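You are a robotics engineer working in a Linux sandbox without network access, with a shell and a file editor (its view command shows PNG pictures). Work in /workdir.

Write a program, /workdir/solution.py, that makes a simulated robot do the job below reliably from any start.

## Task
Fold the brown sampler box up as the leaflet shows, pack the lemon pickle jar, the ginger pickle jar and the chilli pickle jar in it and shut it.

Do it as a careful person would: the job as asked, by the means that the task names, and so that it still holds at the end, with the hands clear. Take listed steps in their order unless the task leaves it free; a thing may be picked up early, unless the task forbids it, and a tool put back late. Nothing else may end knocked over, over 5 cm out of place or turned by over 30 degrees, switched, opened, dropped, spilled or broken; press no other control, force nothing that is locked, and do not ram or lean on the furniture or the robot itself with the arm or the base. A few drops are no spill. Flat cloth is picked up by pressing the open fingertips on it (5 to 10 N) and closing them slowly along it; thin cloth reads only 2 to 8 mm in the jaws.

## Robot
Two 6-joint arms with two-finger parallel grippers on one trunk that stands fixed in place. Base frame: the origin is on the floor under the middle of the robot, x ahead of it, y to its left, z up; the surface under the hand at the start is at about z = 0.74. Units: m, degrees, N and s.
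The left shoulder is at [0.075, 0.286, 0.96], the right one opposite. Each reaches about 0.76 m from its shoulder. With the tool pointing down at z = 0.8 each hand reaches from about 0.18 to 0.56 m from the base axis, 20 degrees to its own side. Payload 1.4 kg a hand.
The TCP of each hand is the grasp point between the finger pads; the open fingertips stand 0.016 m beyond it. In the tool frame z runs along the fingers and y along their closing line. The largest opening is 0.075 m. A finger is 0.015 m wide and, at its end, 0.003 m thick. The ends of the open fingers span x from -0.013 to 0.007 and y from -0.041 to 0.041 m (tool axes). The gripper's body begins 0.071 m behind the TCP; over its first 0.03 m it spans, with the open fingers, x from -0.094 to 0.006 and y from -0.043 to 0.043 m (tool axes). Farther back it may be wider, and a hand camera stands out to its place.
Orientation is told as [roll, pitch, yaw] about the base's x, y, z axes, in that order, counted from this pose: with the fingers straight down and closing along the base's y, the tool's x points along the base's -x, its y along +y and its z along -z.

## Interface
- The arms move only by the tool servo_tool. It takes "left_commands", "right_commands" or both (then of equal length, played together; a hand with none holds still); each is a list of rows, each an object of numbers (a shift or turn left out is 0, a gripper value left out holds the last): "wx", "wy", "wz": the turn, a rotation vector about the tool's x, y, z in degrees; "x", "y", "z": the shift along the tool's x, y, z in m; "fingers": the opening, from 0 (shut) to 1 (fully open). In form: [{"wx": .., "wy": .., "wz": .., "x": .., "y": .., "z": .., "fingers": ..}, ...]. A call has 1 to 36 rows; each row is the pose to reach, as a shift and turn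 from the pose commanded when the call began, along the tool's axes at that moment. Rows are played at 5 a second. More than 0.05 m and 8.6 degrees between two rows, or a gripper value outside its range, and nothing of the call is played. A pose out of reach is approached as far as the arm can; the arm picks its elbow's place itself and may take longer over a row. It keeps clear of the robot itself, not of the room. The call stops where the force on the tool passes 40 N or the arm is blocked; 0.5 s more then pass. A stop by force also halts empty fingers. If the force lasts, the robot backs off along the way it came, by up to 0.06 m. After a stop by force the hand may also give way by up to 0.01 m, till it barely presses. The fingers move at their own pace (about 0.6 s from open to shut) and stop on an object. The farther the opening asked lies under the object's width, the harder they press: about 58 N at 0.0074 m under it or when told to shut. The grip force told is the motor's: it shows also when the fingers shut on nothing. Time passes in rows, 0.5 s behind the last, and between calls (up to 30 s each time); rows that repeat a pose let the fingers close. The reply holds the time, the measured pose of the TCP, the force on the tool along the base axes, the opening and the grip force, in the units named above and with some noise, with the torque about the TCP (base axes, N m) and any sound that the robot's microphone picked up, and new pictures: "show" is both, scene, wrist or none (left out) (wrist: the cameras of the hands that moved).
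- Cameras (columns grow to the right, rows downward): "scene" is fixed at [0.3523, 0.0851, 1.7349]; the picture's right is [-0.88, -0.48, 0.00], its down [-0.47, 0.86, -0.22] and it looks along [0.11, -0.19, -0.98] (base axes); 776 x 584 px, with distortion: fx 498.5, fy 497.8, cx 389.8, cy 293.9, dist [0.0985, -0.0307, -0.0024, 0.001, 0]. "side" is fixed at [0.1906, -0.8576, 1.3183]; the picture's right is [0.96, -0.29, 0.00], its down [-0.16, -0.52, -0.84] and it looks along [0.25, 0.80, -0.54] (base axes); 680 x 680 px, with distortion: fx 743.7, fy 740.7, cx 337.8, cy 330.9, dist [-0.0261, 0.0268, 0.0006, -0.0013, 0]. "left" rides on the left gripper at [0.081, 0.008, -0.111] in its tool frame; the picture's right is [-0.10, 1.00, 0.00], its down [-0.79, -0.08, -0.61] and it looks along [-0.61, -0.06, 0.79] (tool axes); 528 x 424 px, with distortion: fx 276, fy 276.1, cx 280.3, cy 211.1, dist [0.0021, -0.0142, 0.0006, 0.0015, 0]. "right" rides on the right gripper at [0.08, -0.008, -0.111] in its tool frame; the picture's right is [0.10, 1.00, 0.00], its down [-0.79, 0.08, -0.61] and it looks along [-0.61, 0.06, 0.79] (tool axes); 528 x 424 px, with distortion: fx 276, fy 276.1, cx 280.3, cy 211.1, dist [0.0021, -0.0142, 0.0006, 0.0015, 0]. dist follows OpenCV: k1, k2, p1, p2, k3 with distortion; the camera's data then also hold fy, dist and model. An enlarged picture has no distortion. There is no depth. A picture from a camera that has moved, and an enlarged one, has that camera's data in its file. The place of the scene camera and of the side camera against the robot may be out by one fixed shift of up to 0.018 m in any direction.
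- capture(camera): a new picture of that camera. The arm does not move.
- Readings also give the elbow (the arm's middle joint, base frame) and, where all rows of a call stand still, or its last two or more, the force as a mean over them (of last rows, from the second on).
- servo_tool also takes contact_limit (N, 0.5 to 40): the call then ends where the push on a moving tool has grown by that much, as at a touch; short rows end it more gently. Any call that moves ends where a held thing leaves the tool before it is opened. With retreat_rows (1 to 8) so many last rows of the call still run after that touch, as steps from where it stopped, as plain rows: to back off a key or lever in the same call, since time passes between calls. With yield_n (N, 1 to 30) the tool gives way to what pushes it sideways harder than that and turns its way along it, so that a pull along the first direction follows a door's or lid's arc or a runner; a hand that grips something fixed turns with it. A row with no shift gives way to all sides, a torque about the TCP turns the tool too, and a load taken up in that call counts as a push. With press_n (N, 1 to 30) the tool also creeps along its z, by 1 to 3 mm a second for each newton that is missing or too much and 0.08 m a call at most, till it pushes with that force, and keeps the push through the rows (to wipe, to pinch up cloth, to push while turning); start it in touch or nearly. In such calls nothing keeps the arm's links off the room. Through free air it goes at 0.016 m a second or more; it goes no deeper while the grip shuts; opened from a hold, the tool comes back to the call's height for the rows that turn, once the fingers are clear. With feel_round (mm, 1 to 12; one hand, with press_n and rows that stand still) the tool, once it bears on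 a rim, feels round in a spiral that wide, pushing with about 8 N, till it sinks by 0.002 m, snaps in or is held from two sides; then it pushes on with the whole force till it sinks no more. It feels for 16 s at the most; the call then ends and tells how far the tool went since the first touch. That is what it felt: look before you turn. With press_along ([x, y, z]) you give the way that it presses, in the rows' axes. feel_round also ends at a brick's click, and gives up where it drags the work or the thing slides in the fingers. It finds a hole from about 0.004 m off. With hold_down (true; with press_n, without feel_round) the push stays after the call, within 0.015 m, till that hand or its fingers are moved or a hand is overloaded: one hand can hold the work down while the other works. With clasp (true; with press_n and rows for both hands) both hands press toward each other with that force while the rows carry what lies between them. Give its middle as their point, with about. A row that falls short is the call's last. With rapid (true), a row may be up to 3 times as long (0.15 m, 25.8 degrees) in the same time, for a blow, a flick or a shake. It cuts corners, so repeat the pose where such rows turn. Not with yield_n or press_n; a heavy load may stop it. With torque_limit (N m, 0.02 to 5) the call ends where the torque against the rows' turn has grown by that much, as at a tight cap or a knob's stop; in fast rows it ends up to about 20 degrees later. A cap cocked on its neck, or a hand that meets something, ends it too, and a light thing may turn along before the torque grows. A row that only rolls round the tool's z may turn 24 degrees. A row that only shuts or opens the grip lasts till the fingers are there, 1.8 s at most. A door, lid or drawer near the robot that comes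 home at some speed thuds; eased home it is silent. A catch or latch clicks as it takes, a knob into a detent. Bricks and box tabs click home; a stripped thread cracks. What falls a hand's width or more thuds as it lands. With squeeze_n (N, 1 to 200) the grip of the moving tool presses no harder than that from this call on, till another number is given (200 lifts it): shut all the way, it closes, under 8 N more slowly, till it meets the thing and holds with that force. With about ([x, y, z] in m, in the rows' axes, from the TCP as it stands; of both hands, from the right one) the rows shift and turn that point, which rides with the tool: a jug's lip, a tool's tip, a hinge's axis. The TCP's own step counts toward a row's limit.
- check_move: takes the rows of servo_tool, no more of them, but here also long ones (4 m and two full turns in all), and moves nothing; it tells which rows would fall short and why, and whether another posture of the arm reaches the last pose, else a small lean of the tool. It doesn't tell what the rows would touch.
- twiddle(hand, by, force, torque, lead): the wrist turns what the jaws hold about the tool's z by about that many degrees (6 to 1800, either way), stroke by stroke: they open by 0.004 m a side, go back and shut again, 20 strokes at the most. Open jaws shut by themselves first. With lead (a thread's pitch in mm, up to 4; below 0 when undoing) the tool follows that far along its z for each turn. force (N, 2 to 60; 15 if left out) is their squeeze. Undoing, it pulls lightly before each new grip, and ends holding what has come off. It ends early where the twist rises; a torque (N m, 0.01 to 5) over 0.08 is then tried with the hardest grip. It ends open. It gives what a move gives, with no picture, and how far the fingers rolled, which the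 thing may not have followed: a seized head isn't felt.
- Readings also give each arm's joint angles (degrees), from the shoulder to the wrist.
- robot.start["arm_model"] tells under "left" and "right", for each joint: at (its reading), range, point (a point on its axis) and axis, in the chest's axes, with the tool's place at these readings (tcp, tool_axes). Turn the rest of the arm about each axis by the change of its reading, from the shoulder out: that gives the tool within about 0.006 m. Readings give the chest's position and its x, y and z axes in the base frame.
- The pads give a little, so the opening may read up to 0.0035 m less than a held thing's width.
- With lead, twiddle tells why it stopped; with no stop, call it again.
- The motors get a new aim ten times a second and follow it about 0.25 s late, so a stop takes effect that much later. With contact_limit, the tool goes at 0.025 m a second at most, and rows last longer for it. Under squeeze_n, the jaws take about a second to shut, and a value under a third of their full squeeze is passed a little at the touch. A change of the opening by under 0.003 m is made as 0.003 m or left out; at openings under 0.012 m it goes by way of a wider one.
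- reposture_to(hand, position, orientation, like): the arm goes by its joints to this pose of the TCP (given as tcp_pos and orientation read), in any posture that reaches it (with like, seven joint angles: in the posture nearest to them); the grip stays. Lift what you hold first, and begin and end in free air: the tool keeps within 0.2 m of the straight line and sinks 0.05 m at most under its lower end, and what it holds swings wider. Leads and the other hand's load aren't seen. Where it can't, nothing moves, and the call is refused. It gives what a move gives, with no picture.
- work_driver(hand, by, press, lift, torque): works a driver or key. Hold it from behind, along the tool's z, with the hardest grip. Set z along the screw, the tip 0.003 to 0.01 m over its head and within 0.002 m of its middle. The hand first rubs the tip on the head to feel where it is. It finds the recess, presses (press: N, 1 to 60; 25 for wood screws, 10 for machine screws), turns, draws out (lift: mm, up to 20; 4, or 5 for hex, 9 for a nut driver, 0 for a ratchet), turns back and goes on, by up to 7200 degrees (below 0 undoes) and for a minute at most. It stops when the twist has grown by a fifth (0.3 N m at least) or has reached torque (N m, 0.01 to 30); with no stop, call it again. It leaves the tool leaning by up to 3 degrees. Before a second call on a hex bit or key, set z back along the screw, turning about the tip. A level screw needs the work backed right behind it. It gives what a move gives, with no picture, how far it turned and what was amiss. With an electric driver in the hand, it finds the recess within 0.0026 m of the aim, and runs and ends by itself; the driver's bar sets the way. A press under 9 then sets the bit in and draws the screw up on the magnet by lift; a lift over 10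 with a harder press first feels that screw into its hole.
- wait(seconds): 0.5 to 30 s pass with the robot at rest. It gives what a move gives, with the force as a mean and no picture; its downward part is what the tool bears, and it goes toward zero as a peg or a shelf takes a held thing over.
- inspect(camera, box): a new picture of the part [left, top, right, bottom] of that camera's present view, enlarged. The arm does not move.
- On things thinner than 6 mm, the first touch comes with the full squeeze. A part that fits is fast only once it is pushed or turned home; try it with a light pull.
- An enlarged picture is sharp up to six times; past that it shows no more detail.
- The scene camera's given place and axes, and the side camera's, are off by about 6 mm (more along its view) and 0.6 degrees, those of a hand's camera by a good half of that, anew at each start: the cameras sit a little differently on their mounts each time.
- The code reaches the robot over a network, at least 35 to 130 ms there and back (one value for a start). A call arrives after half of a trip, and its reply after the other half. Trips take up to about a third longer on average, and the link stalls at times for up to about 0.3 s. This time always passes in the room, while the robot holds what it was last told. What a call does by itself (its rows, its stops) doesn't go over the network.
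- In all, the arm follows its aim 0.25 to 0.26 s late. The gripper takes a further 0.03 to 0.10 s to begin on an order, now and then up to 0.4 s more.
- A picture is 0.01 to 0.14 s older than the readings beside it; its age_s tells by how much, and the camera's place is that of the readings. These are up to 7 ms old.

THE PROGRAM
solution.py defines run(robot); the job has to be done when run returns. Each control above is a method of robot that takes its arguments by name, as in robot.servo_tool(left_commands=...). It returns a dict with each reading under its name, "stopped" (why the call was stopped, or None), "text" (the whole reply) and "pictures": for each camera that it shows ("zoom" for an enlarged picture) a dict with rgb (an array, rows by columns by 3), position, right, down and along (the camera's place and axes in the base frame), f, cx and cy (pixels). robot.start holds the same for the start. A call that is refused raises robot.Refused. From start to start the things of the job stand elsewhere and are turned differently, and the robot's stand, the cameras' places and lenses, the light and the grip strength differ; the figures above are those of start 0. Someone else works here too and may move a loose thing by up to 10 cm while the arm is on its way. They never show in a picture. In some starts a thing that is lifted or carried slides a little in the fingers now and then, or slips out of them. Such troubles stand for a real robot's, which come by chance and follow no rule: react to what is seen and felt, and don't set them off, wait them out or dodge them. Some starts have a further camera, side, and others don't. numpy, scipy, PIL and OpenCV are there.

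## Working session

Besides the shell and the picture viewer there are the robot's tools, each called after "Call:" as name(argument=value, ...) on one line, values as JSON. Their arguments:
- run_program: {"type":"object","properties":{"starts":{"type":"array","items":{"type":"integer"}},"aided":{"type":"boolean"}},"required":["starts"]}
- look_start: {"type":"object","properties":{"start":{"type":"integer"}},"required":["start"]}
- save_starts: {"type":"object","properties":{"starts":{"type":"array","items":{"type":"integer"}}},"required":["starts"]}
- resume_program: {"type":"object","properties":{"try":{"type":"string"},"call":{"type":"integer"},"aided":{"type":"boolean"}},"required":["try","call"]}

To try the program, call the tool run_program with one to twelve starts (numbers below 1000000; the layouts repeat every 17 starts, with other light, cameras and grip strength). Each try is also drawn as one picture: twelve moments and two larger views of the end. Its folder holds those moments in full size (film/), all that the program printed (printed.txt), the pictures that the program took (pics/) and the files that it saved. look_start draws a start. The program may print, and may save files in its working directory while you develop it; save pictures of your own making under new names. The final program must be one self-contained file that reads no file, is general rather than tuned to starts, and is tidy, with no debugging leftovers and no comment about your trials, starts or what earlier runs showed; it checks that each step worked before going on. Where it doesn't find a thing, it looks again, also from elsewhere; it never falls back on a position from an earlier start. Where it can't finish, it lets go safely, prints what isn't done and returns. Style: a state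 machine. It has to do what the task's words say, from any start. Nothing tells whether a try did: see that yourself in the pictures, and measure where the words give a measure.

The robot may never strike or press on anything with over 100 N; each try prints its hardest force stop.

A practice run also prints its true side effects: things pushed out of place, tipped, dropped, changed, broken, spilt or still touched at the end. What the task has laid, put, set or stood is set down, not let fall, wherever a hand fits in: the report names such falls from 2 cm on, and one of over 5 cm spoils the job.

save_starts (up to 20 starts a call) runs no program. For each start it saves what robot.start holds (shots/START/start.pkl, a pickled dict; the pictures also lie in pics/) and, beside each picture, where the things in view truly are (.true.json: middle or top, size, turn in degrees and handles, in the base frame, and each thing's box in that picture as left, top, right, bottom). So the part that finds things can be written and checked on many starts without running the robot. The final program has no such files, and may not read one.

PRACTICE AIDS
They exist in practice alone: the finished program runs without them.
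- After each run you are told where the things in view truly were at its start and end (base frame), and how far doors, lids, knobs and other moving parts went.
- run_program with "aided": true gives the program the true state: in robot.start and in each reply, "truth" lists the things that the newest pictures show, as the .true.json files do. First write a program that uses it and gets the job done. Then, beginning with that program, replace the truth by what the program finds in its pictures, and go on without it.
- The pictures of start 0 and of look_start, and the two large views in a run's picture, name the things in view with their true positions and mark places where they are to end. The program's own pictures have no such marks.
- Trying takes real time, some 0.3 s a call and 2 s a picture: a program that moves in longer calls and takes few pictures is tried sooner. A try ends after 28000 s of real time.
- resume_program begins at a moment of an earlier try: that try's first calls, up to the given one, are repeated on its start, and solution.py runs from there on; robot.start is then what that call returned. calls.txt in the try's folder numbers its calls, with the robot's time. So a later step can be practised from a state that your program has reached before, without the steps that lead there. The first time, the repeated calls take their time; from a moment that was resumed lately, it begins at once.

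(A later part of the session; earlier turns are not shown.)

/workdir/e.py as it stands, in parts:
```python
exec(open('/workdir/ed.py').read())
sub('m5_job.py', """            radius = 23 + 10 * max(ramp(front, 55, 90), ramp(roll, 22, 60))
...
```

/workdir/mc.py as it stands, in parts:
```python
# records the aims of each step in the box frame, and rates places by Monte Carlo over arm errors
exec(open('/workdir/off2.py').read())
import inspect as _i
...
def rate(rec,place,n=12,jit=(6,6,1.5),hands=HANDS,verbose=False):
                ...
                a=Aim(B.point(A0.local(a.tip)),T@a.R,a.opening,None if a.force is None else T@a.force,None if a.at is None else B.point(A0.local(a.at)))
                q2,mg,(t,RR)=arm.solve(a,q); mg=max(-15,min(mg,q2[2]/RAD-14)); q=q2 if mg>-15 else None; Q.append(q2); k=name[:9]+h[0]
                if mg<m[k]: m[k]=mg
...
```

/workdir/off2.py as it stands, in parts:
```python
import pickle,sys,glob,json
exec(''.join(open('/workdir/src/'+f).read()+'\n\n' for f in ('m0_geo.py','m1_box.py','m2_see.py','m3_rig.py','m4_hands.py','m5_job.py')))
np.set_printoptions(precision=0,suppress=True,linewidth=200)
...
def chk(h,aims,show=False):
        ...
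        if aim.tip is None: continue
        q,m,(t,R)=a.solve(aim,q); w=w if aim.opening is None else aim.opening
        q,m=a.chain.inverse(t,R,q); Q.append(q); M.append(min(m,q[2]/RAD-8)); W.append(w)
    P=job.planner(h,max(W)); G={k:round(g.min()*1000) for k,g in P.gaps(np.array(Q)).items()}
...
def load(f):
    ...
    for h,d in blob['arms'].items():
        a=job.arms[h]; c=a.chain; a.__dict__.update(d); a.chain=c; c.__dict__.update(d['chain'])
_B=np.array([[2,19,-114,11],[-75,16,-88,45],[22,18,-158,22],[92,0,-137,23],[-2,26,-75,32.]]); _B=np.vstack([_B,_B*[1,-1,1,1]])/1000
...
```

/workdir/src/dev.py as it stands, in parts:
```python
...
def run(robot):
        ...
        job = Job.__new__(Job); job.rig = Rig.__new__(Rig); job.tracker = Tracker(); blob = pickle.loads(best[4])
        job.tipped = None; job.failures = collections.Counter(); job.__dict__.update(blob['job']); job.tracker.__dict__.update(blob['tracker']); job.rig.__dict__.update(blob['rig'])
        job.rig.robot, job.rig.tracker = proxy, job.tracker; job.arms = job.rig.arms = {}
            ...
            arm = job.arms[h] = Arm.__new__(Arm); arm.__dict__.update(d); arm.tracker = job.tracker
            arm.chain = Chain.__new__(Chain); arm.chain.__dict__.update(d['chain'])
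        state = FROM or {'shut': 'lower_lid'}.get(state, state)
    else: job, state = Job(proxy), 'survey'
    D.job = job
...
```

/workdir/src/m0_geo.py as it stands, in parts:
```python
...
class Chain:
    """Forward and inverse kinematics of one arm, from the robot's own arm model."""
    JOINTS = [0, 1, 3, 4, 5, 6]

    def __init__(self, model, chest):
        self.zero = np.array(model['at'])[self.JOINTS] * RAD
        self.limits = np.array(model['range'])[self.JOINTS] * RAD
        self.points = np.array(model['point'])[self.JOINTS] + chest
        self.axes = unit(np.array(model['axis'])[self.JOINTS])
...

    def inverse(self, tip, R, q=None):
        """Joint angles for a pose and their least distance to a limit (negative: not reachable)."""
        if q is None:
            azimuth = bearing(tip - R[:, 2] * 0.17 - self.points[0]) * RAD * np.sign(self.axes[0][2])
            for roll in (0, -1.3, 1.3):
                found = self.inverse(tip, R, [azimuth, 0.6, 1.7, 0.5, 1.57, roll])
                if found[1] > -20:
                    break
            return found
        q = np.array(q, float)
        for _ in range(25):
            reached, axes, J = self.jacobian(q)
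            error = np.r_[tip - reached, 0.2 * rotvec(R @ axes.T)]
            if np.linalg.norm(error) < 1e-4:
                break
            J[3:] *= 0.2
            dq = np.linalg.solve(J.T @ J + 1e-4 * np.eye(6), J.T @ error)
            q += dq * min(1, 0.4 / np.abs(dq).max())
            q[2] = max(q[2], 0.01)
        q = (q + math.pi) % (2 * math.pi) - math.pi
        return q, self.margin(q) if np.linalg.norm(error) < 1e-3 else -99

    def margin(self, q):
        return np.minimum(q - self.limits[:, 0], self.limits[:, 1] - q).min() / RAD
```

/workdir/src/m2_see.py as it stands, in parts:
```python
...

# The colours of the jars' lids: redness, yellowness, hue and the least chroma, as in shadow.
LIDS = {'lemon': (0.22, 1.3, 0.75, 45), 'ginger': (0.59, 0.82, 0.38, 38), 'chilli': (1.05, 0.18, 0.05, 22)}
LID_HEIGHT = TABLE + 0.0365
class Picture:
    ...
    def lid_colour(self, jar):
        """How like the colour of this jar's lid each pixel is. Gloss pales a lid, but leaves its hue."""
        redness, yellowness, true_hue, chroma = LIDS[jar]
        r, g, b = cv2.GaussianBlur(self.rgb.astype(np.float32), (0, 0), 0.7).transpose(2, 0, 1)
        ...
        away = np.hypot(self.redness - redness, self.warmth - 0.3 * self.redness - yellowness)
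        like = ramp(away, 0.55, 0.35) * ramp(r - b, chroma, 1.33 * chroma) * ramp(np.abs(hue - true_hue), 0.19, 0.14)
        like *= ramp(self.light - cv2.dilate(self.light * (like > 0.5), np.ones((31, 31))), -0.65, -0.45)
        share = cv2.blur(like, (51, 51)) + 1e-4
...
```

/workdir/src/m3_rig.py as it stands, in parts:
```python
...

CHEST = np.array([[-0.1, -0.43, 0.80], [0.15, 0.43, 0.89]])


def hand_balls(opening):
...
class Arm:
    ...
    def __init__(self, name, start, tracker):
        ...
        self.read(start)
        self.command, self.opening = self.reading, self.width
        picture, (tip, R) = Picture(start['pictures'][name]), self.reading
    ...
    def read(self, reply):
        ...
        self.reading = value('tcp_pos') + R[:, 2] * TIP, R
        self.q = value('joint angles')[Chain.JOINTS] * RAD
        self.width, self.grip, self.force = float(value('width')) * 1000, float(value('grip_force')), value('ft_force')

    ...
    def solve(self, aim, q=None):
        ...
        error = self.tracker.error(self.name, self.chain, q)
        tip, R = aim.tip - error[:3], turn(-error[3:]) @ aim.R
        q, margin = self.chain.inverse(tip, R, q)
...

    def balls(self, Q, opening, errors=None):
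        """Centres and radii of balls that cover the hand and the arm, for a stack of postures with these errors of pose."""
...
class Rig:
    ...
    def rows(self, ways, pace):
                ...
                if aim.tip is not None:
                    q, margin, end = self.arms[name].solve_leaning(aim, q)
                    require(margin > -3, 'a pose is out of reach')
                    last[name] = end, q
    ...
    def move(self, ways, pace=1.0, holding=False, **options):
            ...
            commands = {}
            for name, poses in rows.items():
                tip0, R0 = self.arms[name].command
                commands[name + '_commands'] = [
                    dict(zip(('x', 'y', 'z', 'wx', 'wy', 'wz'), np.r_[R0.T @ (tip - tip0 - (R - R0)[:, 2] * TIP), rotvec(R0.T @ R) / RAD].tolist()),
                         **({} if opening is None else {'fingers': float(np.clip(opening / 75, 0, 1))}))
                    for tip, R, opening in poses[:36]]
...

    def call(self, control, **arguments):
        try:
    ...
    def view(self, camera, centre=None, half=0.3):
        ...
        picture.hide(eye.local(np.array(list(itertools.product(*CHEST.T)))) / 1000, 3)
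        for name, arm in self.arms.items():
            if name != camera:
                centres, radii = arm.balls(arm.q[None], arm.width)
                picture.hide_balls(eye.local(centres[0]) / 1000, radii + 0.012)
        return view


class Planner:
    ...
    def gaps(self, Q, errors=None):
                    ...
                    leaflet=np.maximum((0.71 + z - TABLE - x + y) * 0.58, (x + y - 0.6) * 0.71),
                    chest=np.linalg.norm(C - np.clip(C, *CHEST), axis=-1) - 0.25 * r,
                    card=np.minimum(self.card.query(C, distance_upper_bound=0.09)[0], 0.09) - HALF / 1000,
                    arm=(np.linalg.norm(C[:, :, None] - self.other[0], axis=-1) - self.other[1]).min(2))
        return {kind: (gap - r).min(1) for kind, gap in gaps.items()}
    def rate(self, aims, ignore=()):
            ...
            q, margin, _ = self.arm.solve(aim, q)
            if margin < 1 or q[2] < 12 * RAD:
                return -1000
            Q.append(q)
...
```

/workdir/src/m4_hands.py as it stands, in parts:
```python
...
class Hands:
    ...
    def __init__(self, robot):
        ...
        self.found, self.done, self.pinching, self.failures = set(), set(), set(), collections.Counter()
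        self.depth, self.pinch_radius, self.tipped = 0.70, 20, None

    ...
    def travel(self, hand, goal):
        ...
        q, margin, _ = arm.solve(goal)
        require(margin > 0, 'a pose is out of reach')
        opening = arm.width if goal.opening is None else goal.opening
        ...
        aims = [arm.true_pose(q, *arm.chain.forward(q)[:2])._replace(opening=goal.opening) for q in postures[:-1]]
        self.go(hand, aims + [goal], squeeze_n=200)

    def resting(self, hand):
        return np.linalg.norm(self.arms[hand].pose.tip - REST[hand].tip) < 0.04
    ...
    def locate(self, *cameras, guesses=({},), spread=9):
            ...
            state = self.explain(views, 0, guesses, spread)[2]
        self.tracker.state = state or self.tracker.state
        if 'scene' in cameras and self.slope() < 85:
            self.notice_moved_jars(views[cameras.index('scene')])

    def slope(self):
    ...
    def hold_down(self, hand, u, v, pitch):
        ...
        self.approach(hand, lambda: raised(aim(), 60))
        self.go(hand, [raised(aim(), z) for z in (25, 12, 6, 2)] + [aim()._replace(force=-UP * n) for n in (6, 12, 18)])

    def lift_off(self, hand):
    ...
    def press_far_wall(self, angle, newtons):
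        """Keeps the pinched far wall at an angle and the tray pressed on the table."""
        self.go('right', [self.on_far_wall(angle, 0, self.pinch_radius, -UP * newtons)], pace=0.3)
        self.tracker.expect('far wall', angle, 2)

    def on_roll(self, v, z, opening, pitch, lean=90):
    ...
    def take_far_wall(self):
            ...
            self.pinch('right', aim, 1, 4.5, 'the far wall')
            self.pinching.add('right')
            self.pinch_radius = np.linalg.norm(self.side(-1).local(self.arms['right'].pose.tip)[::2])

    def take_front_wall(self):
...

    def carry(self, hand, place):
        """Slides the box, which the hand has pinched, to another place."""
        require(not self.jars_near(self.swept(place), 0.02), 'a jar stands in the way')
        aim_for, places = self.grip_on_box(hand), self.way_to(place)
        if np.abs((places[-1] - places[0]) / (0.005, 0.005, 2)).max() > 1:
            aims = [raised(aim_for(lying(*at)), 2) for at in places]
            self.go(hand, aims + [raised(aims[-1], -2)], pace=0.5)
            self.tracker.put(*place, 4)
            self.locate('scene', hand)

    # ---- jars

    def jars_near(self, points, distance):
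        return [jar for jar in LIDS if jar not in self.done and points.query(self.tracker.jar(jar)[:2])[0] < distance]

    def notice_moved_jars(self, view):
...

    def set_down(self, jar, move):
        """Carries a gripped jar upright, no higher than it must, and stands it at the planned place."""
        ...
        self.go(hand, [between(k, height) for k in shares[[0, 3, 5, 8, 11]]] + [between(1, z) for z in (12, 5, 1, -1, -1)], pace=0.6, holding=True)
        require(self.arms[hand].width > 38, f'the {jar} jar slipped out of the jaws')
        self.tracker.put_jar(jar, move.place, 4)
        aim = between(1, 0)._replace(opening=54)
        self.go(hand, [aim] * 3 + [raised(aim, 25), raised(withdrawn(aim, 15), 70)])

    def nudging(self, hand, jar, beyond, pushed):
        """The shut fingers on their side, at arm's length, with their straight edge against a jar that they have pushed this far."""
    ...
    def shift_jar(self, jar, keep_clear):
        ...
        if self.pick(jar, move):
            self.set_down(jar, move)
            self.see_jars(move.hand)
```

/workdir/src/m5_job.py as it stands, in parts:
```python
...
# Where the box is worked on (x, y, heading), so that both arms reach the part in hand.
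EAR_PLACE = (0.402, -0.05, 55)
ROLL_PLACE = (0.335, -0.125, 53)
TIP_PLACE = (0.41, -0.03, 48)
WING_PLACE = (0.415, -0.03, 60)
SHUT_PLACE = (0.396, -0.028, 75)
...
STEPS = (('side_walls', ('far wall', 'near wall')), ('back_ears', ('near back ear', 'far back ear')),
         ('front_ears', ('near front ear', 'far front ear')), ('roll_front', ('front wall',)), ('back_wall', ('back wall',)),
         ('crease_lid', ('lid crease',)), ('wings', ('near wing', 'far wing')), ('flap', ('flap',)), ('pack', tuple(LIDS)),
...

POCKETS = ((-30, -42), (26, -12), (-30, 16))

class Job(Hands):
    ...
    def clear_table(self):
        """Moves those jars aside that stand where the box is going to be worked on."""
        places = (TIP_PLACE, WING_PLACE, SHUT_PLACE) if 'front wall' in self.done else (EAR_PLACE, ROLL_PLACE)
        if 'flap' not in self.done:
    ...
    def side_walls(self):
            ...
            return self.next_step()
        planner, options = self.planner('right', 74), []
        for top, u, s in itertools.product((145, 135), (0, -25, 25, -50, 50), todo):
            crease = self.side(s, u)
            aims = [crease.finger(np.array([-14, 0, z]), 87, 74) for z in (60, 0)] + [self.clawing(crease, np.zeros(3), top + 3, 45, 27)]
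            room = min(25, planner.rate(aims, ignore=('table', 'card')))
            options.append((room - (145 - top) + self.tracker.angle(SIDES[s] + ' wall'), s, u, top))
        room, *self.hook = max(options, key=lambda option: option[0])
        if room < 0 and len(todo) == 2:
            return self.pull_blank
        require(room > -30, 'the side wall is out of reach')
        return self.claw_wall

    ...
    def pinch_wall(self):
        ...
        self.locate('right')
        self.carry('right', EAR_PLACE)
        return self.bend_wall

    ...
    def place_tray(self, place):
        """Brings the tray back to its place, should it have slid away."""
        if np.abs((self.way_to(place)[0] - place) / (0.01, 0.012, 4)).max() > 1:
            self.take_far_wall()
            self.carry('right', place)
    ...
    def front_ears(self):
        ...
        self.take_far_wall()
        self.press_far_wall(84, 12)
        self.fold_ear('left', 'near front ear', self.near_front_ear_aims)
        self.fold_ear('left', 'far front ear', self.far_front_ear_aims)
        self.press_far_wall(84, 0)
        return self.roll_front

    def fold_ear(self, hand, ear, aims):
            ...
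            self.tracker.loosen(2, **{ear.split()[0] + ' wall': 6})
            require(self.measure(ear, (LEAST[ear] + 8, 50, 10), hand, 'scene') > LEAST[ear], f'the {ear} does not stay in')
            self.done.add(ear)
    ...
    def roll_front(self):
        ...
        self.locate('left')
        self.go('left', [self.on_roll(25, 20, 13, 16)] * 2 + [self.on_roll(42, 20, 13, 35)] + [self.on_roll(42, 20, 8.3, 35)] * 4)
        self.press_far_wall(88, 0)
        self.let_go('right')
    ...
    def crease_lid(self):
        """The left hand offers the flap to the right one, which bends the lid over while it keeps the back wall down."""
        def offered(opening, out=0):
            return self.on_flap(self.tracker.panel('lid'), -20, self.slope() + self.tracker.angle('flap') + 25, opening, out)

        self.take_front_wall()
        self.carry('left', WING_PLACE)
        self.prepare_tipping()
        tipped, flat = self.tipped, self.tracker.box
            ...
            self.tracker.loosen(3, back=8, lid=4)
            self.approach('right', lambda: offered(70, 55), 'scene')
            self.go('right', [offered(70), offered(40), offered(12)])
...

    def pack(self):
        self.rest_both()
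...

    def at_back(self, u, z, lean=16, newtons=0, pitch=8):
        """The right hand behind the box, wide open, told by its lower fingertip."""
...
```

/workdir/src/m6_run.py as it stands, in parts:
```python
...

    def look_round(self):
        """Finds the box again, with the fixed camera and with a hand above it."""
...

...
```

View /workdir/v/a.png

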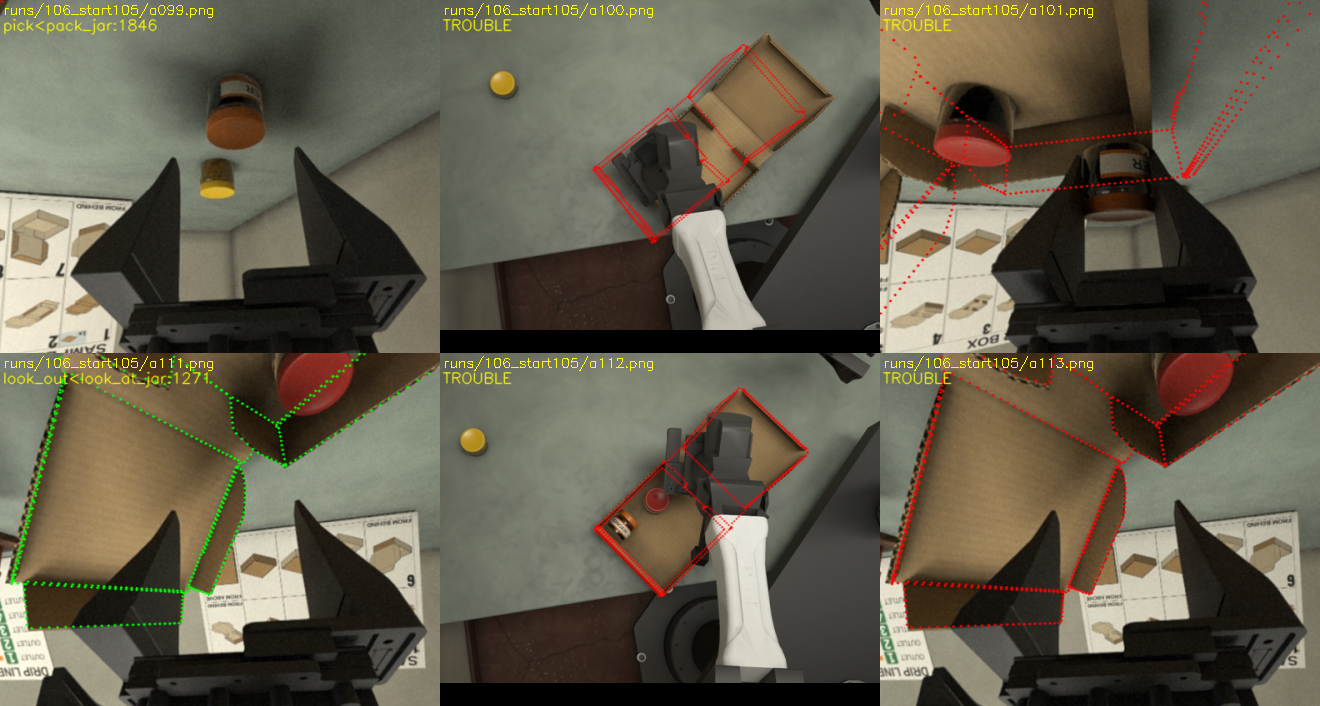

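```bash
cd /workdir && cat > t36.py <<'E'
from t27 import *
import sys
T=[]; n=0
for d in sys.argv[1:]:
    P=collections.defaultdict(list); st=int(d.split('start')[1]); J=lay[st%17]['jars']
    for k,jar in enumerate(LIDS): P[jar].append(np.array((J[jar] if isinstance(J,dict) else J[k])[:2]))
    for f in sorted(glob.glob(d+'/snap*.pkl'))[1:]:
        if pickle.load(open(f,'rb'))[1] in('claw_wall','roll_front','wings'):
            load(f)
            for jar in LIDS: P[jar].append(tr.jar(jar)[:2].copy())
    for f in sorted(glob.glob(d+'/pics/*.png')):
        if 'side' in f: continue
        p,eye=loadpic(f); n+=1
        for jar in LIDS:
            r=spot_lid(p,eye,jar)
            if r and min(np.linalg.norm(r[0][:2]-x) for x in P[jar])>.03+.15*np.linalg.norm(r[0]-eye.origin):
                uv=p.pixels(eye.local(r[0])/1000); t=cv2.getRectSubPix(p.rgb[:,:,::-1].copy(),(130,130),tuple(map(float,uv)))
                cv2.putText(t,'%d %s%s %.2f'%(st,os.path.basename(f)[:5],jar[0],r[1]),(1,10),0,.35,(0,255,255)); T.append(t)
print(n,len(T)); T=T[:48]; T+=[T[0]*0]*(-len(T)%12); cv2.imwrite('v/a.png',np.vstack([np.hstack(T[i:i+12]) for i in range(0,len(T),12)]))
E
time python3 t36.py runs/106_start10[4579] runs/106_start108
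```

```text
555 61
real	1m14.655s
user	1m10.074s
sys	0m6.163s
```

View /workdir/v/a.png

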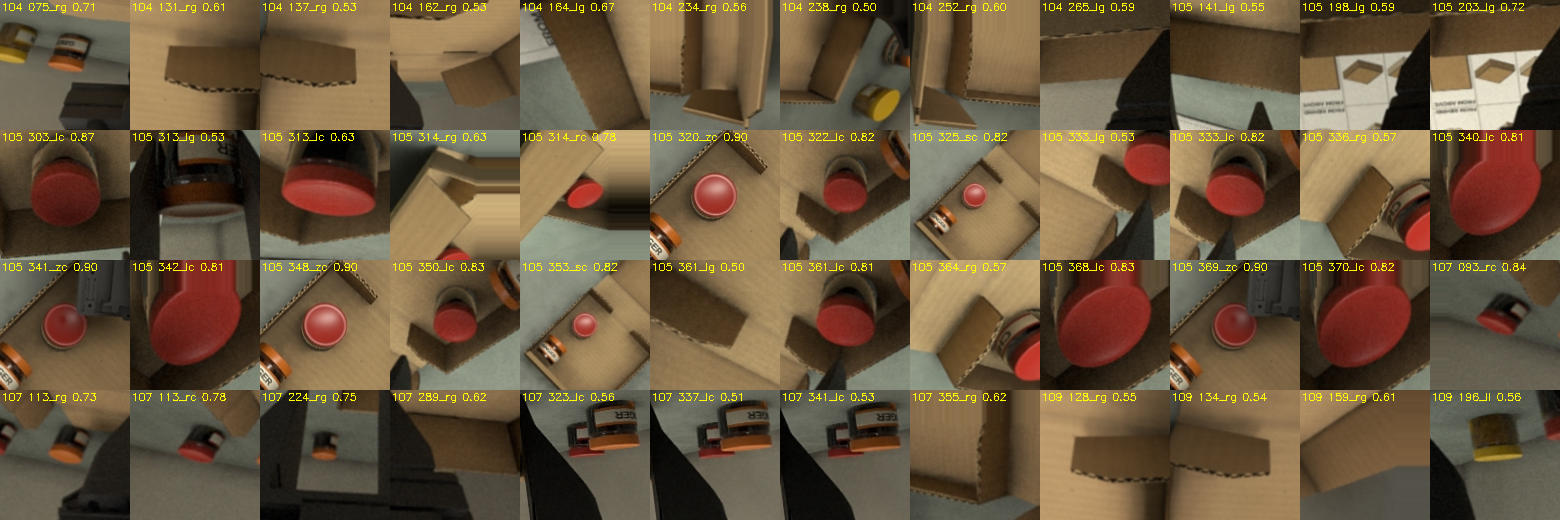

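```bash
cd /workdir && cat > t37.py <<'E'
from t27 import *
import sys
R=[]
def feat(p,eye,r):
    uv=p.pixels(eye.local(r[0])/1000); X=eye.local(r[0])/1000; m=np.zeros(p.rgb.shape[:2],np.uint8)
    rim=np.array([(22*cs(a)[0],22*cs(a)[1],z) for a in range(0,360,15) for z in(-3.5,3.5)])/1000
    cv2.fillConvexPoly(m,cv2.convexHull(p.pixels(eye.local(r[0]+rim)/1000).astype(np.int32)),1); m=(m>0)&(p.lid_colour('ginger')>.5)
    c=np.median(p.rgb[m].astype(float),0); return [np.median(p.redness[m]),np.median((p.warmth-.3*p.redness)[m]),(c[1]-c[2])/(c[0]-c[2]),c[0]-c[2],r[1]]
for d in sorted(glob.glob('runs/106_*'))+sorted(glob.glob('runs/103_*'))+sorted(glob.glob('runs/076_*')):
    if not os.path.exists(d+'/snap000.pkl'): continue
    st=int(d.split('start')[1]); J=lay[st%17]['jars']; P=[np.array((J['ginger'] if isinstance(J,dict) else J[1])[:2])]
    for f in sorted(glob.glob(d+'/snap*.pkl'))[1:]:
        if d[5:8]=='106' and pickle.load(open(f,'rb'))[1] in('claw_wall','roll_front','wings'): load(f); P.append(tr.jar('ginger')[:2].copy())
    for f in sorted(glob.glob(d+'/pics/*.png'))[:400 if d[5:8]=='106' else 14]:
        if 'side' in f: continue
        p,eye=loadpic(f); r=spot_lid(p,eye,'ginger')
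        if r: R.append((min(np.linalg.norm(r[0][:2]-x) for x in P)<.04+.3*np.linalg.norm(r[0]-eye.origin)*(r[0][0]>.5),feat(p,eye,r),f))
pickle.dump(R,open('v/ginger.pkl','wb'))
import matplotlib; matplotlib.use('Agg')
E
python3 t37.py 2>&1 | tail -1; python3 - <<'E'
import pickle,numpy as np,cv2
R=pickle.load(open('/workdir/v/ginger.pkl','rb')); im=np.full((400,1200,3),255,np.uint8)
for ok,f,n in R:
    c=(0,160,0) if ok else (0,0,255)
    cv2.circle(im,(int((f[0]-.2)*600),int(400-(f[1]-.3)*400)),2,c,-1); cv2.circle(im,(400+int((f[0]-.2)*600),int(400-(f[2]-.2)*1000)),2,c,-1); cv2.circle(im,(800+int((f[0]-.2)*600),int(400-(f[4]-.4)*700)),2,c,-1)
for k in range(3):
    for x in (.3,.4,.5,.6,.7): cv2.putText(im,str(x),(400*k+int((x-.2)*600)-10,395),0,.4,(0,0,0))
for y in (.3,.4,.5): cv2.putText(im,'hue%.1f'%y,(400,int(400-(y-.2)*1000)),0,.4,(0,0,0))
for y in (.5,.7,.9,1.1): cv2.putText(im,'yel%.1f'%y,(0,int(400-(y-.3)*400)),0,.4,(0,0,0))
for y in (.5,.7,.9): cv2.putText(im,'fit%.1f'%y,(800,int(400-(y-.4)*700)),0,.4,(0,0,0))
cv2.imwrite('/workdir/v/a.png',im); print(len(R),sum(r[0] for r in R))
E
```

```text
ModuleNotFoundError: No module named 'matplotlib'
510 483
```

View /workdir/v/a.png

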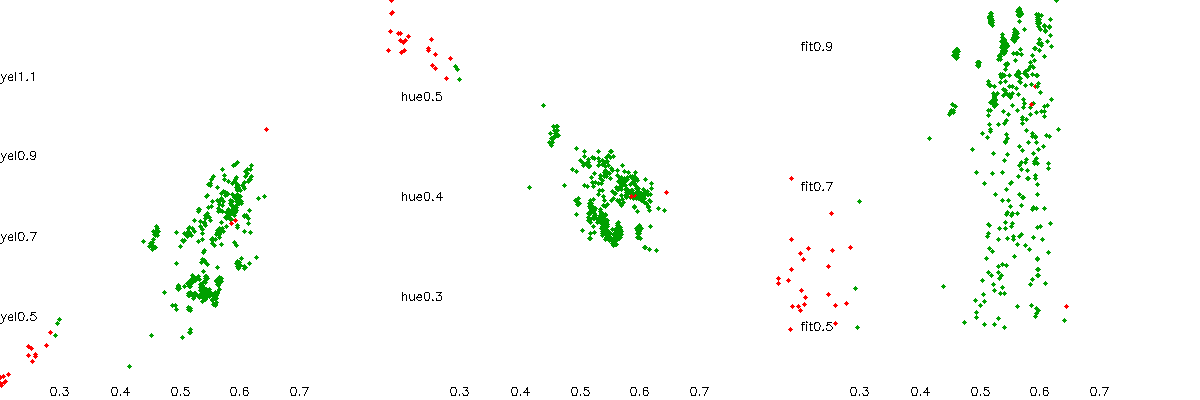

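```bash
cd /workdir && cat > /tmp/e2.py <<'E'
exec(open('/workdir/ed.py').read())
sub('m2_see.py',"""# The colours of the jars' lids: redness, yellowness, hue and the least chroma, as in shadow.
LIDS = {'lemon': (0.22, 1.3, 0.75, 45), 'ginger': (0.59, 0.82, 0.38, 38), 'chilli': (1.05, 0.18, 0.05, 22)}""",
"""# The colours of the jars' lids: redness, yellowness and hue, and the least chroma and redness, as in shadow.
LIDS = {'lemon': (0.22, 1.3, 0.75, 45, -0.3), 'ginger': (0.59, 0.82, 0.38, 38, 0.35), 'chilli': (1.05, 0.18, 0.05, 22, 0.45)}""")
sub('m2_see.py',"redness, yellowness, true_hue, chroma = LIDS[jar]","redness, yellowness, true_hue, chroma, palest = LIDS[jar]")
sub('m2_see.py',"ramp(np.abs(hue - true_hue), 0.19, 0.14)\n","ramp(np.abs(hue - true_hue), 0.19, 0.14) * (self.redness > palest)\n")

# ---- bounded inverse kinematics
sub('m0_geo.py',"""        self.limits = np.array(model['range'])[self.JOINTS] * RAD
""","""        self.limits = (np.array(model['range'])[self.JOINTS] + (1, -1)) * RAD
        self.limits[2, 0] = self.ELBOW * RAD
""")
sub('m0_geo.py',"""    JOINTS = [0, 1, 3, 4, 5, 6]
""","""    JOINTS = [0, 1, 3, 4, 5, 6]
    ELBOW = 15
""")
between('m0_geo.py',"    def inverse(self, tip, R, q=None):",None,'''    def inverse(self, tip, R, q=None):
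        """The joint angles that come nearest to a pose, in its place before its turn, and their margin:
        the least distance to a limit in degrees or, below zero, the miss in units of 2 mm and 5 degrees."""
        if q is None:
            azimuth, found = bearing(tip - R[:, 2] * 0.17 - self.points[0]) * RAD * np.sign(self.axes[0][2]), []
            for roll in (0, -1.3, 1.3):
                found.append(self.inverse(tip, R, [azimuth, 0.6, 1.7, 0.5, 1.57, roll]))
                if found[-1][1] > -1:
                    break
            return max(found, key=lambda solution: solution[1])
        low, high = self.limits.T
        q = np.clip(q, low, high)
        for per_radian in (100, 1 / (5 * RAD)):
            weights = np.repeat([500, per_radian], 3)
            for _ in range(15):
                reached, axes, J = self.jacobian(q)
                error, J = np.r_[tip - reached, rotvec(R @ axes.T)] * weights, J * weights[:, None]
                if np.linalg.norm(error) < 0.05:
                    return q, np.minimum(q - low, high - q).min() / RAD
                for _ in range(3):
                    dq = np.linalg.solve(J.T @ J + 10 * np.eye(6), J.T @ error)
                    J[:, (q <= low) & (dq < 0) | (q >= high) & (dq > 0)] = 0
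                if np.abs(dq).max() < 1e-4:
                    break
                q = np.clip(q + dq * min(1, 0.4 / np.abs(dq).max()), low, high)
        return q, -np.linalg.norm(error)
''')
between('m3_rig.py',"        tip, R = aim.tip - error[:3], turn(-error[3:]) @ aim.R","    def balls(self, Q, opening",'''        q, margin = self.chain.inverse(aim.tip - error[:3], turn(-error[3:]) @ aim.R, q)
        bent = q
        if aim.force is not None:
            lever = np.zeros(3) if aim.at is None else aim.at - aim.tip
            bent = q + self.chain.jacobian(q)[2].T @ np.r_[aim.force, np.cross(lever, aim.force)] / self.STIFFNESS
        return q, margin, self.chain.forward(np.clip(bent, *self.chain.limits.T))[:2]

''')
sub('m3_rig.py',"self.arms[name].solve_leaning(aim, q)","self.arms[name].solve(aim, q)")
sub('m3_rig.py',"            if margin < 1 or q[2] < 12 * RAD:\n","            if margin < 0:\n")
sub('m4_hands.py',"require(margin > 0, 'a pose is out of reach')","require(margin > -3, 'a pose is out of reach')")

# ---- head
sub('m3_rig.py',"""CHEST = np.array([[-0.1, -0.43, 0.80], [0.15, 0.43, 0.89]])
""","""CHEST = np.array([[-0.1, -0.43, 0.80], [0.15, 0.43, 0.89]])
HEAD = np.array([[-0.15, -0.15, 0.89], [0.05, 0.15, 1.5]])
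""")
sub('m3_rig.py',"""axis=-1) - 0.25 * r,
""","""axis=-1) - 0.25 * r,
                    head=np.linalg.norm(C - np.clip(C, *HEAD), axis=-1),
""")

# ---- the commanded pose after a stop
sub('m3_rig.py',"self.command, self.opening = self.reading, self.width","self.command, self.opening, self.stopped = self.reading, self.width, True")
sub('m3_rig.py',"""        self.q = value('joint angles')[Chain.JOINTS] * RAD
""","""        self.joints = value('joint angles')
        self.q = self.joints[Chain.JOINTS] * RAD
""")
sub('m3_rig.py',"""            for name, poses in rows.items():
                arm, played = self.arms[name], poses[:done]
                arm.command = arm.reading if short or 'now the measured one' in reply['text'] else played[-1][:2]
                arm.opening = next((row[2] for row in reversed(played) if row[2] is not None), arm.opening)
""","""            for name, arm in self.arms.items():
                if name in rows:
                    arm.command = rows[name][:done][-1][:2]
                if (short or 'now the measured one' in reply['text']) and (name in rows or f'{name} hand' in reply['text']):
                    arm.command, arm.stopped = arm.reading, True
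""")
sub('m3_rig.py',"self.command, self.opening, self.stopped = self.reading, self.width, True","self.command, self.stopped = self.reading, False")
sub('m3_rig.py',"""    def call(self, control, **arguments):""",'''    def settle(self, hand):
        """Commands the hand's pose outright, since rows count from a pose that a stop leaves known only roughly."""
        arm = self.arms[hand]
        if arm.stopped:
            tip, R = arm.command
            with contextlib.suppress(Trouble):
                self.take(self.call('reposture_to', hand=hand, position=(tip - R[:, 2] * TIP).tolist(), like=arm.joints.tolist(),
                                    orientation=Rotation.from_matrix(R @ DOWN).as_euler('xyz', degrees=True).tolist()))
                arm.stopped = False

    def call(self, control, **arguments):''')
sub('m4_hands.py',"""        self.go(hand, aims + [goal], squeeze_n=200)
""","""        self.go(hand, aims + [goal], squeeze_n=200)
        self.rig.settle(hand)
""")
E
python3 /tmp/e2.py; grep -n "\.opening\b" src/m[3-6]*.py | grep -v "aim.opening\|goal.opening" ; grep -n "margin(" src/*.py; sed -i "s/^_B=/job.arms['left'].stopped=False\n_B=/" off2.py; time python3 t33.py
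```

```text
src/m3_rig.py:371:        self.arm, self.opening, self.load, self.jars = rig.arms[hand], opening, load, np.reshape(list(jars), (-1, 3))
src/m3_rig.py:379:        C, r = self.arm.balls(Q, self.opening, errors)
[[-147.  -87.   15.  -87.    3. -117.]
 [ 172.  117.  174.   87.  177.  117.]]
106_start109/snap234 [418. -31.] 60.54250938278592 27.362594824133 39.83984909285152
   [  52.  -38.  138.   55.   87. -104.] 14 {}
   [  53.  -26.  150.   31.   87. -102.] 16 {'chest': 17, 'card': 7}
   [  46.  -24.  149.   31.   85. -109.] 9 {'card': -6}
   [  39.  -21.  147.   29.   85. -115.] 3 {'card': 2}
   [  35.  -20.  146.   29.   83. -118.] 0 {'card': -3}
   [  33.  -19.  146.   29.   83. -118.] 0 {'card': -6}
   [  48.  -38.  136.   57.   85. -107.] 11 {}
106_start107/snap332 [422. -32.] 60.23442802339279 26.030124673808828 39.09152938537434
   [  46.  -41.  140.   52.   84. -104.] 14 {}
   [  49.  -28.  152.   27.   85. -101.] 17 {'chest': 14, 'card': 7}
   [  42.  -27.  151.   27.   83. -108.] 10 {'card': -5}
   [  35.  -23.  149.   25.   82. -115.] 3 {'card': 0}
   [  30.  -21.  148.   25.   81. -118.] 0 {'card': -5}
   [  29.  -20.  147.   25.   81. -118.] 0 {'card': -6}
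   [  42.  -41.  138.   54.   82. -108.] 10 {}
[422. -56.] 55.385114956077324
   [26. 79. 15. 57. 73.  1.] 7 {}
   [26. 84. 12. 57. 73.  1.] 4 {'card': 12}
   [26. 86. 13. 54. 72.  1.] 5 {'jar': 25, 'card': 0}
   [26. 91.  2. 62. 72.  0.] -6 {'card': -2}
   [26. 91.  2. 64. 72. -1.] -6 {'card': -4}
   [26. 91.  2. 67. 72. -1.] -6 {'card': -3}
   [27. 90.  2. 77. 70. -2.] -6 {'card': 21}
   [31. 90.  2. 79. 71.  0.] -6 {}
   [34. 89.  2. 74. 73.  4.] -6 {'card': 14}
   [35. 90.  2. 69. 76.  6.] -6 {'card': -4}
   [35. 90.  2. 70. 75.  5.] -6 {'card': -1}
   [33. 89.  2. 75. 73.  3.] -6 {'card': 15}
real	0m0.551s
user	0m0.838s
sys	0m0.040s
```

```bash
cd /workdir && cat > /tmp/e3.py <<'E'
exec(open('/workdir/ed.py').read())
sub('m3_rig.py',"""                    arm.command, arm.stopped = arm.reading, True
""","""                    arm.command, arm.stopped = arm.reading, True
                arm.stopped |= name in rows and 'short by' in reply['text']
""")
# ---- pressing by the measured level
sub('m4_hands.py',"""        self.go(hand, [raised(aim(), z) for z in (25, 12, 6, 2)] + [aim()._replace(force=-UP * n) for n in (6, 12, 18)])
""","""        self.go(hand, [raised(aim(), z) for z in (25, 12, 6, 2)] + [aim()._replace(force=-UP * n) for n in (4, 8, 8)])
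        level = raised(aim(), (self.arms[hand].pose.tip - aim().tip)[2] * 1000)
        self.go(hand, [level._replace(force=-UP * n) for n in (12, 18)])
""")
sub('m4_hands.py',"""        self.go('right', [self.on_far_wall(angle, 0, self.pinch_radius, -UP * newtons)], pace=0.3)
        self.tracker.expect('far wall', angle, 2)
""","""        for push in sorted({min(newtons, 7), newtons}):
            radius = np.linalg.norm(self.side(-1).local(self.arms['right'].pose.tip)[::2])
            self.go('right', [self.on_far_wall(angle, 0, radius, -UP * push)] * 2, pace=0.3)
        self.tracker.expect('far wall', angle, 2)
""")
sub('m4_hands.py',"""            self.pinch_radius = np.linalg.norm(self.side(-1).local(self.arms['right'].pose.tip)[::2])
""","")
sub('m4_hands.py',"self.depth, self.pinch_radius, self.tipped = 0.70, 20, None","self.depth, self.stowed, self.tipped = 0.70, {}, None")
between('m4_hands.py',"    def carry(self, hand, place):","    # ---- jars",'''    def carry(self, hand, place):
        """Slides the box, which the hand has pinched, to another place and presses it flat there."""
        for tolerance in ((0.005, 0.005, 2), (0.008, 0.008, 3)):
            require(not self.jars_near(self.swept(place), 0.02), 'a jar stands in the way')
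            aim_for, places = self.grip_on_box(hand), self.way_to(place)
            if np.abs((places[-1] - places[0]) / tolerance).max() > 1:
                aims = [raised(aim_for(lying(*at)), 2) for at in places]
                self.go(hand, aims + [raised(aims[-1], -2)._replace(force=-UP * n) for n in (0, 5, 8, 8, 3)], pace=0.5)
                self.tracker.put(*place, 4)
                self.locate('scene', hand)

    def misplaced(self, place):
        return np.abs((self.way_to(place)[0] - place) / (0.01, 0.012, 4)).max() > 1

''')
sub('m5_job.py',"""        if np.abs((self.way_to(place)[0] - place) / (0.01, 0.012, 4)).max() > 1:
""","""        if self.misplaced(place):
""")
# ---- places
sub('m5_job.py',"""EAR_PLACE = (0.402, -0.05, 55)
""","""CLAW_PLACE = (0.395, -0.12, 46)
EAR_PLACE = (0.402, -0.05, 55)
FRONT_EAR_PLACE = (0.385, -0.04, 55)
""")
sub('m5_job.py',"""WING_PLACE = (0.415, -0.03, 60)""","""LID_PLACE = (0.415, -0.03, 60)
WING_PLACE = (0.418, -0.02, 51)""")
sub('m5_job.py',"places = (TIP_PLACE, WING_PLACE, SHUT_PLACE) if 'front wall' in self.done else (EAR_PLACE, ROLL_PLACE)",
 "places = (TIP_PLACE, LID_PLACE, WING_PLACE, SHUT_PLACE) if 'front wall' in self.done else (CLAW_PLACE, EAR_PLACE, ROLL_PLACE)")
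sub('m5_job.py',"""        self.carry('left', WING_PLACE)
        self.prepare_tipping()""","""        self.carry('left', LID_PLACE)
        self.prepare_tipping()""")
sub('m5_job.py',"""        planner, options = self.planner('right', 74), []
""","""        if todo == [1]:
            self.place_tray(CLAW_PLACE)
        planner, options = self.planner('right', 74), []
""")
sub('m5_job.py',"""            room = min(25, planner.rate(aims, ignore=('table', 'card')))
""","""            x, y, _ = crease.point((60, 0, 0))
            room = min(25, planner.rate(aims, ignore=('table', 'card')), (x - y - TABLE_EDGE) * 707)
""")
sub('m5_job.py',"if room < 0 and len(todo) == 2:","if room < 0 and len(todo) == 2 or room < -30 and todo == [-1]:")
sub('m5_job.py',"""POCKETS = (""","""TABLE_EDGE = 0.3
POCKETS = (""")
sub('m5_job.py',"""        self.carry('right', EAR_PLACE)
        return self.bend_wall""","""        self.carry('right', CLAW_PLACE if self.hook[0] < 0 and 'near wall' not in self.done else EAR_PLACE)
        return self.bend_wall""")
sub('m5_job.py',"""        self.press_far_wall(84, 12)
        self.fold_ear('left', 'near front ear', self.near_front_ear_aims)
        self.fold_ear('left', 'far front ear', self.far_front_ear_aims)
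        self.press_far_wall(84, 0)
""","""        self.carry('right', FRONT_EAR_PLACE)
        self.press_far_wall(84, 12)
        self.fold_ear('left', 'near front ear', self.near_front_ear_aims)
        self.fold_ear('left', 'far front ear', self.far_front_ear_aims)
        self.press_far_wall(84, 0)
""")
sub('m5_job.py',"(LEAST[ear] + 8, 50, 10), hand, 'scene')","(LEAST[ear] + 8, 50, 10), *HANDS, 'scene')")
# ---- lock
sub('m5_job.py',""" + [self.on_roll(42, 20, 8.3, 35)] * 4)
""",""" + [self.on_roll(42, 20, 0, 35)] * 3)
        for newtons in (8, 12, 18):
            self.go('left', [self.on_roll(42, 20, 0, 35)] * 5, squeeze_n=newtons)
            if self.arms['left'].width < 9.6:
                break
""")
sub('m5_job.py',"""        def offered(opening, out=0):
            return self.on_flap(self.tracker.panel('lid'), -20, self.slope() + self.tracker.angle('flap') + 25, opening, out)
""","""        def offered(opening, out=0):
            return self.on_flap(self.tracker.panel('lid'), -20, self.slope() + self.tracker.angle('flap') + 25 + out / 4, opening, out)
""")
sub('m5_job.py',"offered(70, 55)","offered(70, 45)")
sub('dev.py',"arm.chain.__dict__.update(d['chain'])\n","""arm.chain.__dict__.update(d['chain'])
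            if not hasattr(arm, 'joints'): arm.read(robot.start); arm.stopped = True; arm.chain.limits = arm.chain.limits + np.array([1, -1]) * RAD; arm.chain.limits[2, 0] = Chain.ELBOW * RAD
""")
sub('dev.py',"job.tipped = None;","job.tipped = None; job.stowed = {};")
E
python3 /tmp/e3.py; python3 - <<'E'
s=open('/workdir/off2.py').read()
s=s.replace("a.chain=c; c.__dict__.update(d['chain'])","a.chain=c; lim=c.limits; c.__dict__.update(d['chain']); c.limits=lim").replace("M.append(min(m,q[2]/RAD-8))","M.append(min(m,m0))").replace("q,m,(t,R)=a.solve(aim,q)","q,m0,(t,R)=a.solve(aim,q)")
open('/workdir/off2.py','w').write(s)
s=open('/workdir/mc.py').read().replace("mg=max(-15,min(mg,q2[2]/RAD-14))","mg=max(-15,mg)")
open('/workdir/mc.py','w').write(s)
E
python3 t33.py | tail -13; python3 mc.py "
def claw(s,u):
    job.hook=s,u,145; job.claw_wall(); job.pinch_wall(); job.bend_wall()
for u in (0,-25,25,50):
  r=record(lambda:claw(1,u),CLAW_PLACE,far_wall=76); rate(r,CLAW_PLACE,n=8,verbose=True)
r=record(lambda:claw(-1,0),CLAW_PLACE); rate(r,CLAW_PLACE,n=8,verbose=True)
r=record(job.front_ears,FRONT_EAR_PLACE,**WALLS); rate(r,FRONT_EAR_PLACE,verbose=True)
r=record(job.wings,WING_PLACE,back=24,lid=42,**TRAY); rate(r,WING_PLACE,verbose=True)
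B=lying(*CLAW_PLACE); X=B.point(tr.outline.cloud[np.abs(tr.outline.cloud[:,1])<120]); print((X[:,0]-X[:,1]).max())
"
```

```text
[422. -56.] 55.385114956077324
   [26. 80. 15. 57. 73.  1.] 0 {}
   [26. 83. 15. 55. 73.  1.] 0 {'card': 12}
   [26. 85. 15. 53. 73.  1.] 0 {'jar': 23, 'card': 1}
   [26. 77. 32. 45. 72.  1.] 17 {'jar': 24, 'card': -2}
   [26. 73. 39. 42. 72.  0.] 24 {'card': -4}
   [26. 71. 44. 41. 72.  0.] 29 {'table': 24, 'card': -3}
   [27. 63. 59. 38. 71.  1.] 44 {'table': 24, 'card': 21}
   [31. 59. 66. 33. 72.  4.] 51 {'card': 25}
   [34. 55. 75. 18. 75.  8.] 60 {'card': 20}
   [35. 58. 69. 19. 77.  9.] 54 {'card': -1}
   [35. 57. 71. 18. 77.  9.] 56 {'card': 5}
   [34. 55. 75. 20. 74.  8.] 60 {'card': 23}
(0.395, -0.12, 46) claw_wallr 14/13 pinch_walr 56/54 bend_wallr 32/31 | 
(0.395, -0.12, 46) claw_wallr 18/17 pinch_walr 49/47 bend_wallr 32/31 | 
(0.395, -0.12, 46) claw_wallr 9/9 pinch_walr 63/61 bend_wallr 31/30 | 
(0.395, -0.12, 46) claw_wallr 2/2 pinch_walr 64/61 bend_wallr 31/30 | 
    claw_wallr (np.float64(2.1176496912001403), array([ 26.,  80.,  42.,  85.,  40., -33.]))
(0.395, -0.12, 46) claw_wallr 27/26 pinch_walr 56/53 bend_wallr 37/36 | leaf-7
(0.385, -0.04, 55) front_earr 44/40 fold_earl 21/14 | 
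(0.418, -0.02, 51) wingsl 64/62 bend_wingr 31/27 squeeze_wr 22/15 | 
0.687187060102971
```

```bash
cd /workdir && cat > /tmp/e4.py <<'E'
exec(open('/workdir/ed.py').read())
sub('m4_hands.py',"""        for push in sorted({min(newtons, 7), newtons}):
            radius = np.linalg.norm(self.side(-1).local(self.arms['right'].pose.tip)[::2])
            self.go('right', [self.on_far_wall(angle, 0, radius, -UP * push)] * 2, pace=0.3)
        self.tracker.expect('far wall', angle, 2)
""","""        self.go('right', [self.on_far_wall(angle, 0, self.pinch_radius, -UP * min(newtons, 7))] * 2, pace=0.3)
        if newtons > 7:
            self.pinch_radius = np.linalg.norm(self.side(-1).local(self.arms['right'].pose.tip)[::2])
            self.go('right', [self.on_far_wall(angle, 0, self.pinch_radius, -UP * newtons)])
        self.tracker.expect('far wall', angle, 2)
""")
sub('m4_hands.py',"""            self.pinching.add('right')
""","""            self.pinching.add('right')
            self.pinch_radius = np.linalg.norm(self.side(-1).local(self.arms['right'].pose.tip)[::2])
""")
sub('m4_hands.py',"self.depth, self.stowed, self.tipped = 0.70, {}, None","self.depth, self.pinch_radius, self.stowed, self.tipped = 0.70, 20, {}, None")
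sub('m4_hands.py',"""        self.tracker.state = state or self.tracker.state
""","""        self.tracker.state = state or self.tracker.state
        for jar, place in self.stowed.items():
            self.tracker.put_jar(jar, self.tracker.box.point(place), 4)
""")
sub('m4_hands.py',"""    def misplaced(self, place):
        return np.abs((self.way_to(place)[0] - place) / (0.01, 0.012, 4)).max() > 1
""","""    def misplaced(self, place, tolerance):
        return np.abs((self.way_to(place)[0] - place) / (0.001, 0.001, 0.4)).max() > tolerance
""")
sub('m4_hands.py',"""        for tolerance in ((0.005, 0.005, 2), (0.008, 0.008, 3)):
            require(not self.jars_near(self.swept(place), 0.02), 'a jar stands in the way')
            aim_for, places = self.grip_on_box(hand), self.way_to(place)
            if np.abs((places[-1] - places[0]) / tolerance).max() > 1:
                aims = [raised(aim_for(lying(*at)), 2) for at in places]
""","""        for tolerance in (5, 9):
            if self.misplaced(place, tolerance):
                require(not self.jars_near(self.swept(place), 0.02), 'a jar stands in the way')
                aim_for = self.grip_on_box(hand)
                aims = [raised(aim_for(lying(*at)), 2) for at in self.way_to(place)]
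""")
sub('m5_job.py',"if self.misplaced(place):","if self.misplaced(place, 11):")
between('m4_hands.py',"    def set_down(self, jar, move):","        require(self.arms[hand].width > 38",'''    def set_down(self, jar, move, pocket=None):
        """Carries a gripped jar upright, no higher than it must, and stands it at the planned place or in a pocket of the box."""
        def between(k, height):
            swing = move.swing + (move.last_swing - move.swing) * k
            return raised(self.jar_aim(hand, begin + (move.place - begin) * k, move.grip, swing, 0), height)

        hand, begin, shares = move.hand, self.tracker.jar(jar), np.linspace(0, 1, 12)
        planner = self.planner(hand, 46, jar, 0.024)
        height = next((h for h in (18, 52) if planner.rate([between(k, h) for k in shares], ignore=('table', 'wall')) > 6), 70)
        self.go(hand, [between(k, height) for k in shares[[0, 0, 3, 5, 8, 11]]], pace=0.6, holding=True)
        if pocket:
            self.tracker.loosen(1)
            self.locate('scene', hand)
            move = move._replace(place=self.tracker.box.point(pocket))
        self.go(hand, [between(1, z) for z in (height, height, 12, 5, 1, -1, -1)], pace=0.6, holding=True)
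''')
between('m5_job.py',"    def pack(self):","    def at_back(",'''    def place_box(self):
        """Brings the box back to where it is packed and shut, should it have been moved."""
        self.rest_both()
        self.locate('scene')
        if self.misplaced(SHUT_PLACE, 18):
            self.take_front_wall()
            self.carry('left', SHUT_PLACE)
            self.let_go('left')
            self.rest('left')

    def pack(self):
        """Packs the jar that is easiest to reach, or brings one closer."""
        self.place_box()
        self.find_jars([jar for jar in LIDS if jar not in self.done])
        outside = [jar for jar in LIDS if not self.packed(jar)]
        self.stowed = {jar: self.tracker.box.local(self.tracker.jar(jar)) for jar in LIDS if jar not in outside}
        self.done = self.done - set(LIDS) | set(self.stowed)
        if not outside:
            return self.lower_lid
        pocket = max(POCKETS, key=lambda pocket: min([50] + [np.linalg.norm(other - pocket) for other in self.stowed.values()]))
        target = self.tracker.box.point(pocket), self.tracker.heading - 90
        moves = [(move.grip, jar, move) for jar in outside if (move := self.plan_move(jar, [target]))]
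        if not moves:
            self.shift_jar(max(outside, key=lambda jar: self.grasps(jar)[:1]), self.swept(SHUT_PLACE))
        elif self.pick(*(chosen := min(moves)[1:])):
            self.set_down(*chosen, pocket)
        return self.pack

''')
sub('m5_job.py',"POCKETS = ((-30, -42), (26, -12), (-30, 16))","POCKETS = ((-30, -42, 3), (26, -12, 3), (-30, 16, 3))")
sub('m5_job.py',"""        places = (TIP_PLACE, LID_PLACE, WING_PLACE, SHUT_PLACE) if 'front wall' in self.done else (CLAW_PLACE, EAR_PLACE, ROLL_PLACE)
        if 'flap' not in self.done:
            self.find_jars([jar for jar in LIDS if jar not in self.done])
""","""        places = (SHUT_PLACE,) if 'flap' in self.done else (TIP_PLACE, LID_PLACE, WING_PLACE, SHUT_PLACE) if 'front wall' in self.done \\
            else (CLAW_PLACE, EAR_PLACE, ROLL_PLACE)
        if loose := [jar for jar in LIDS if jar not in self.done]:
            self.find_jars(loose)
""")
sub('m4_hands.py',"""            self.set_down(jar, move)
            self.see_jars(move.hand)""","""            self.set_down(jar, move)""")
sub('m4_hands.py',"""[raised(aim, 25), raised(withdrawn(aim, 15), 70)])
""","""[raised(aim, 25), raised(withdrawn(aim, 15), 70)])
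        self.see_jars(hand)
""")
between('m6_run.py',"    def look_round(self):","    def work(",'''    def look_round(self):
        """Finds the box again, with the fixed camera and with each hand above it, and sees whether a fold has come undone."""
        guesses = [{}] + [{name: angle} for name in self.done & LEAST.keys() - self.tracker.locked for angle in (55, 10)]
        if 'front wall' not in self.done and 'far front ear' in self.done:
            guesses += [dict(front=a, top=b / 2, inner=b / 2) for a, b in ((2, 2), (25, 15), (48, 50), (50, 95), (88, 95), (88, 170))]
        self.locate('scene', guesses=guesses)
        for hand in HANDS:
            tip = self.tracker.box.point((40, 0, 160))
            tip[:2] = np.clip(tip[:2], (0.34, -0.07), (0.42, 0.05))
            with contextlib.suppress(Trouble):
                self.travel(hand, Aim(tip, facing(self.arms[hand].radial(tip), 15), 75))
            self.locate(hand, 'scene', guesses=guesses)
            self.rest(hand)

''')
E
python3 /tmp/e4.py; grep -n "def pack" -A3 src/m5_job.py | head
```

```text
494:    def packed(self, jar):
495-        return np.abs(self.tracker.box.local(self.tracker.jar(jar))[:2]).max() < 68
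496-
497-    def place_box(self):
--
507:    def pack(self):
508-        """Packs the jar that is easiest to reach, or brings one closer."""
509-        self.place_box()
510-        self.find_jars([jar for jar in LIDS if jar not in self.done])
```

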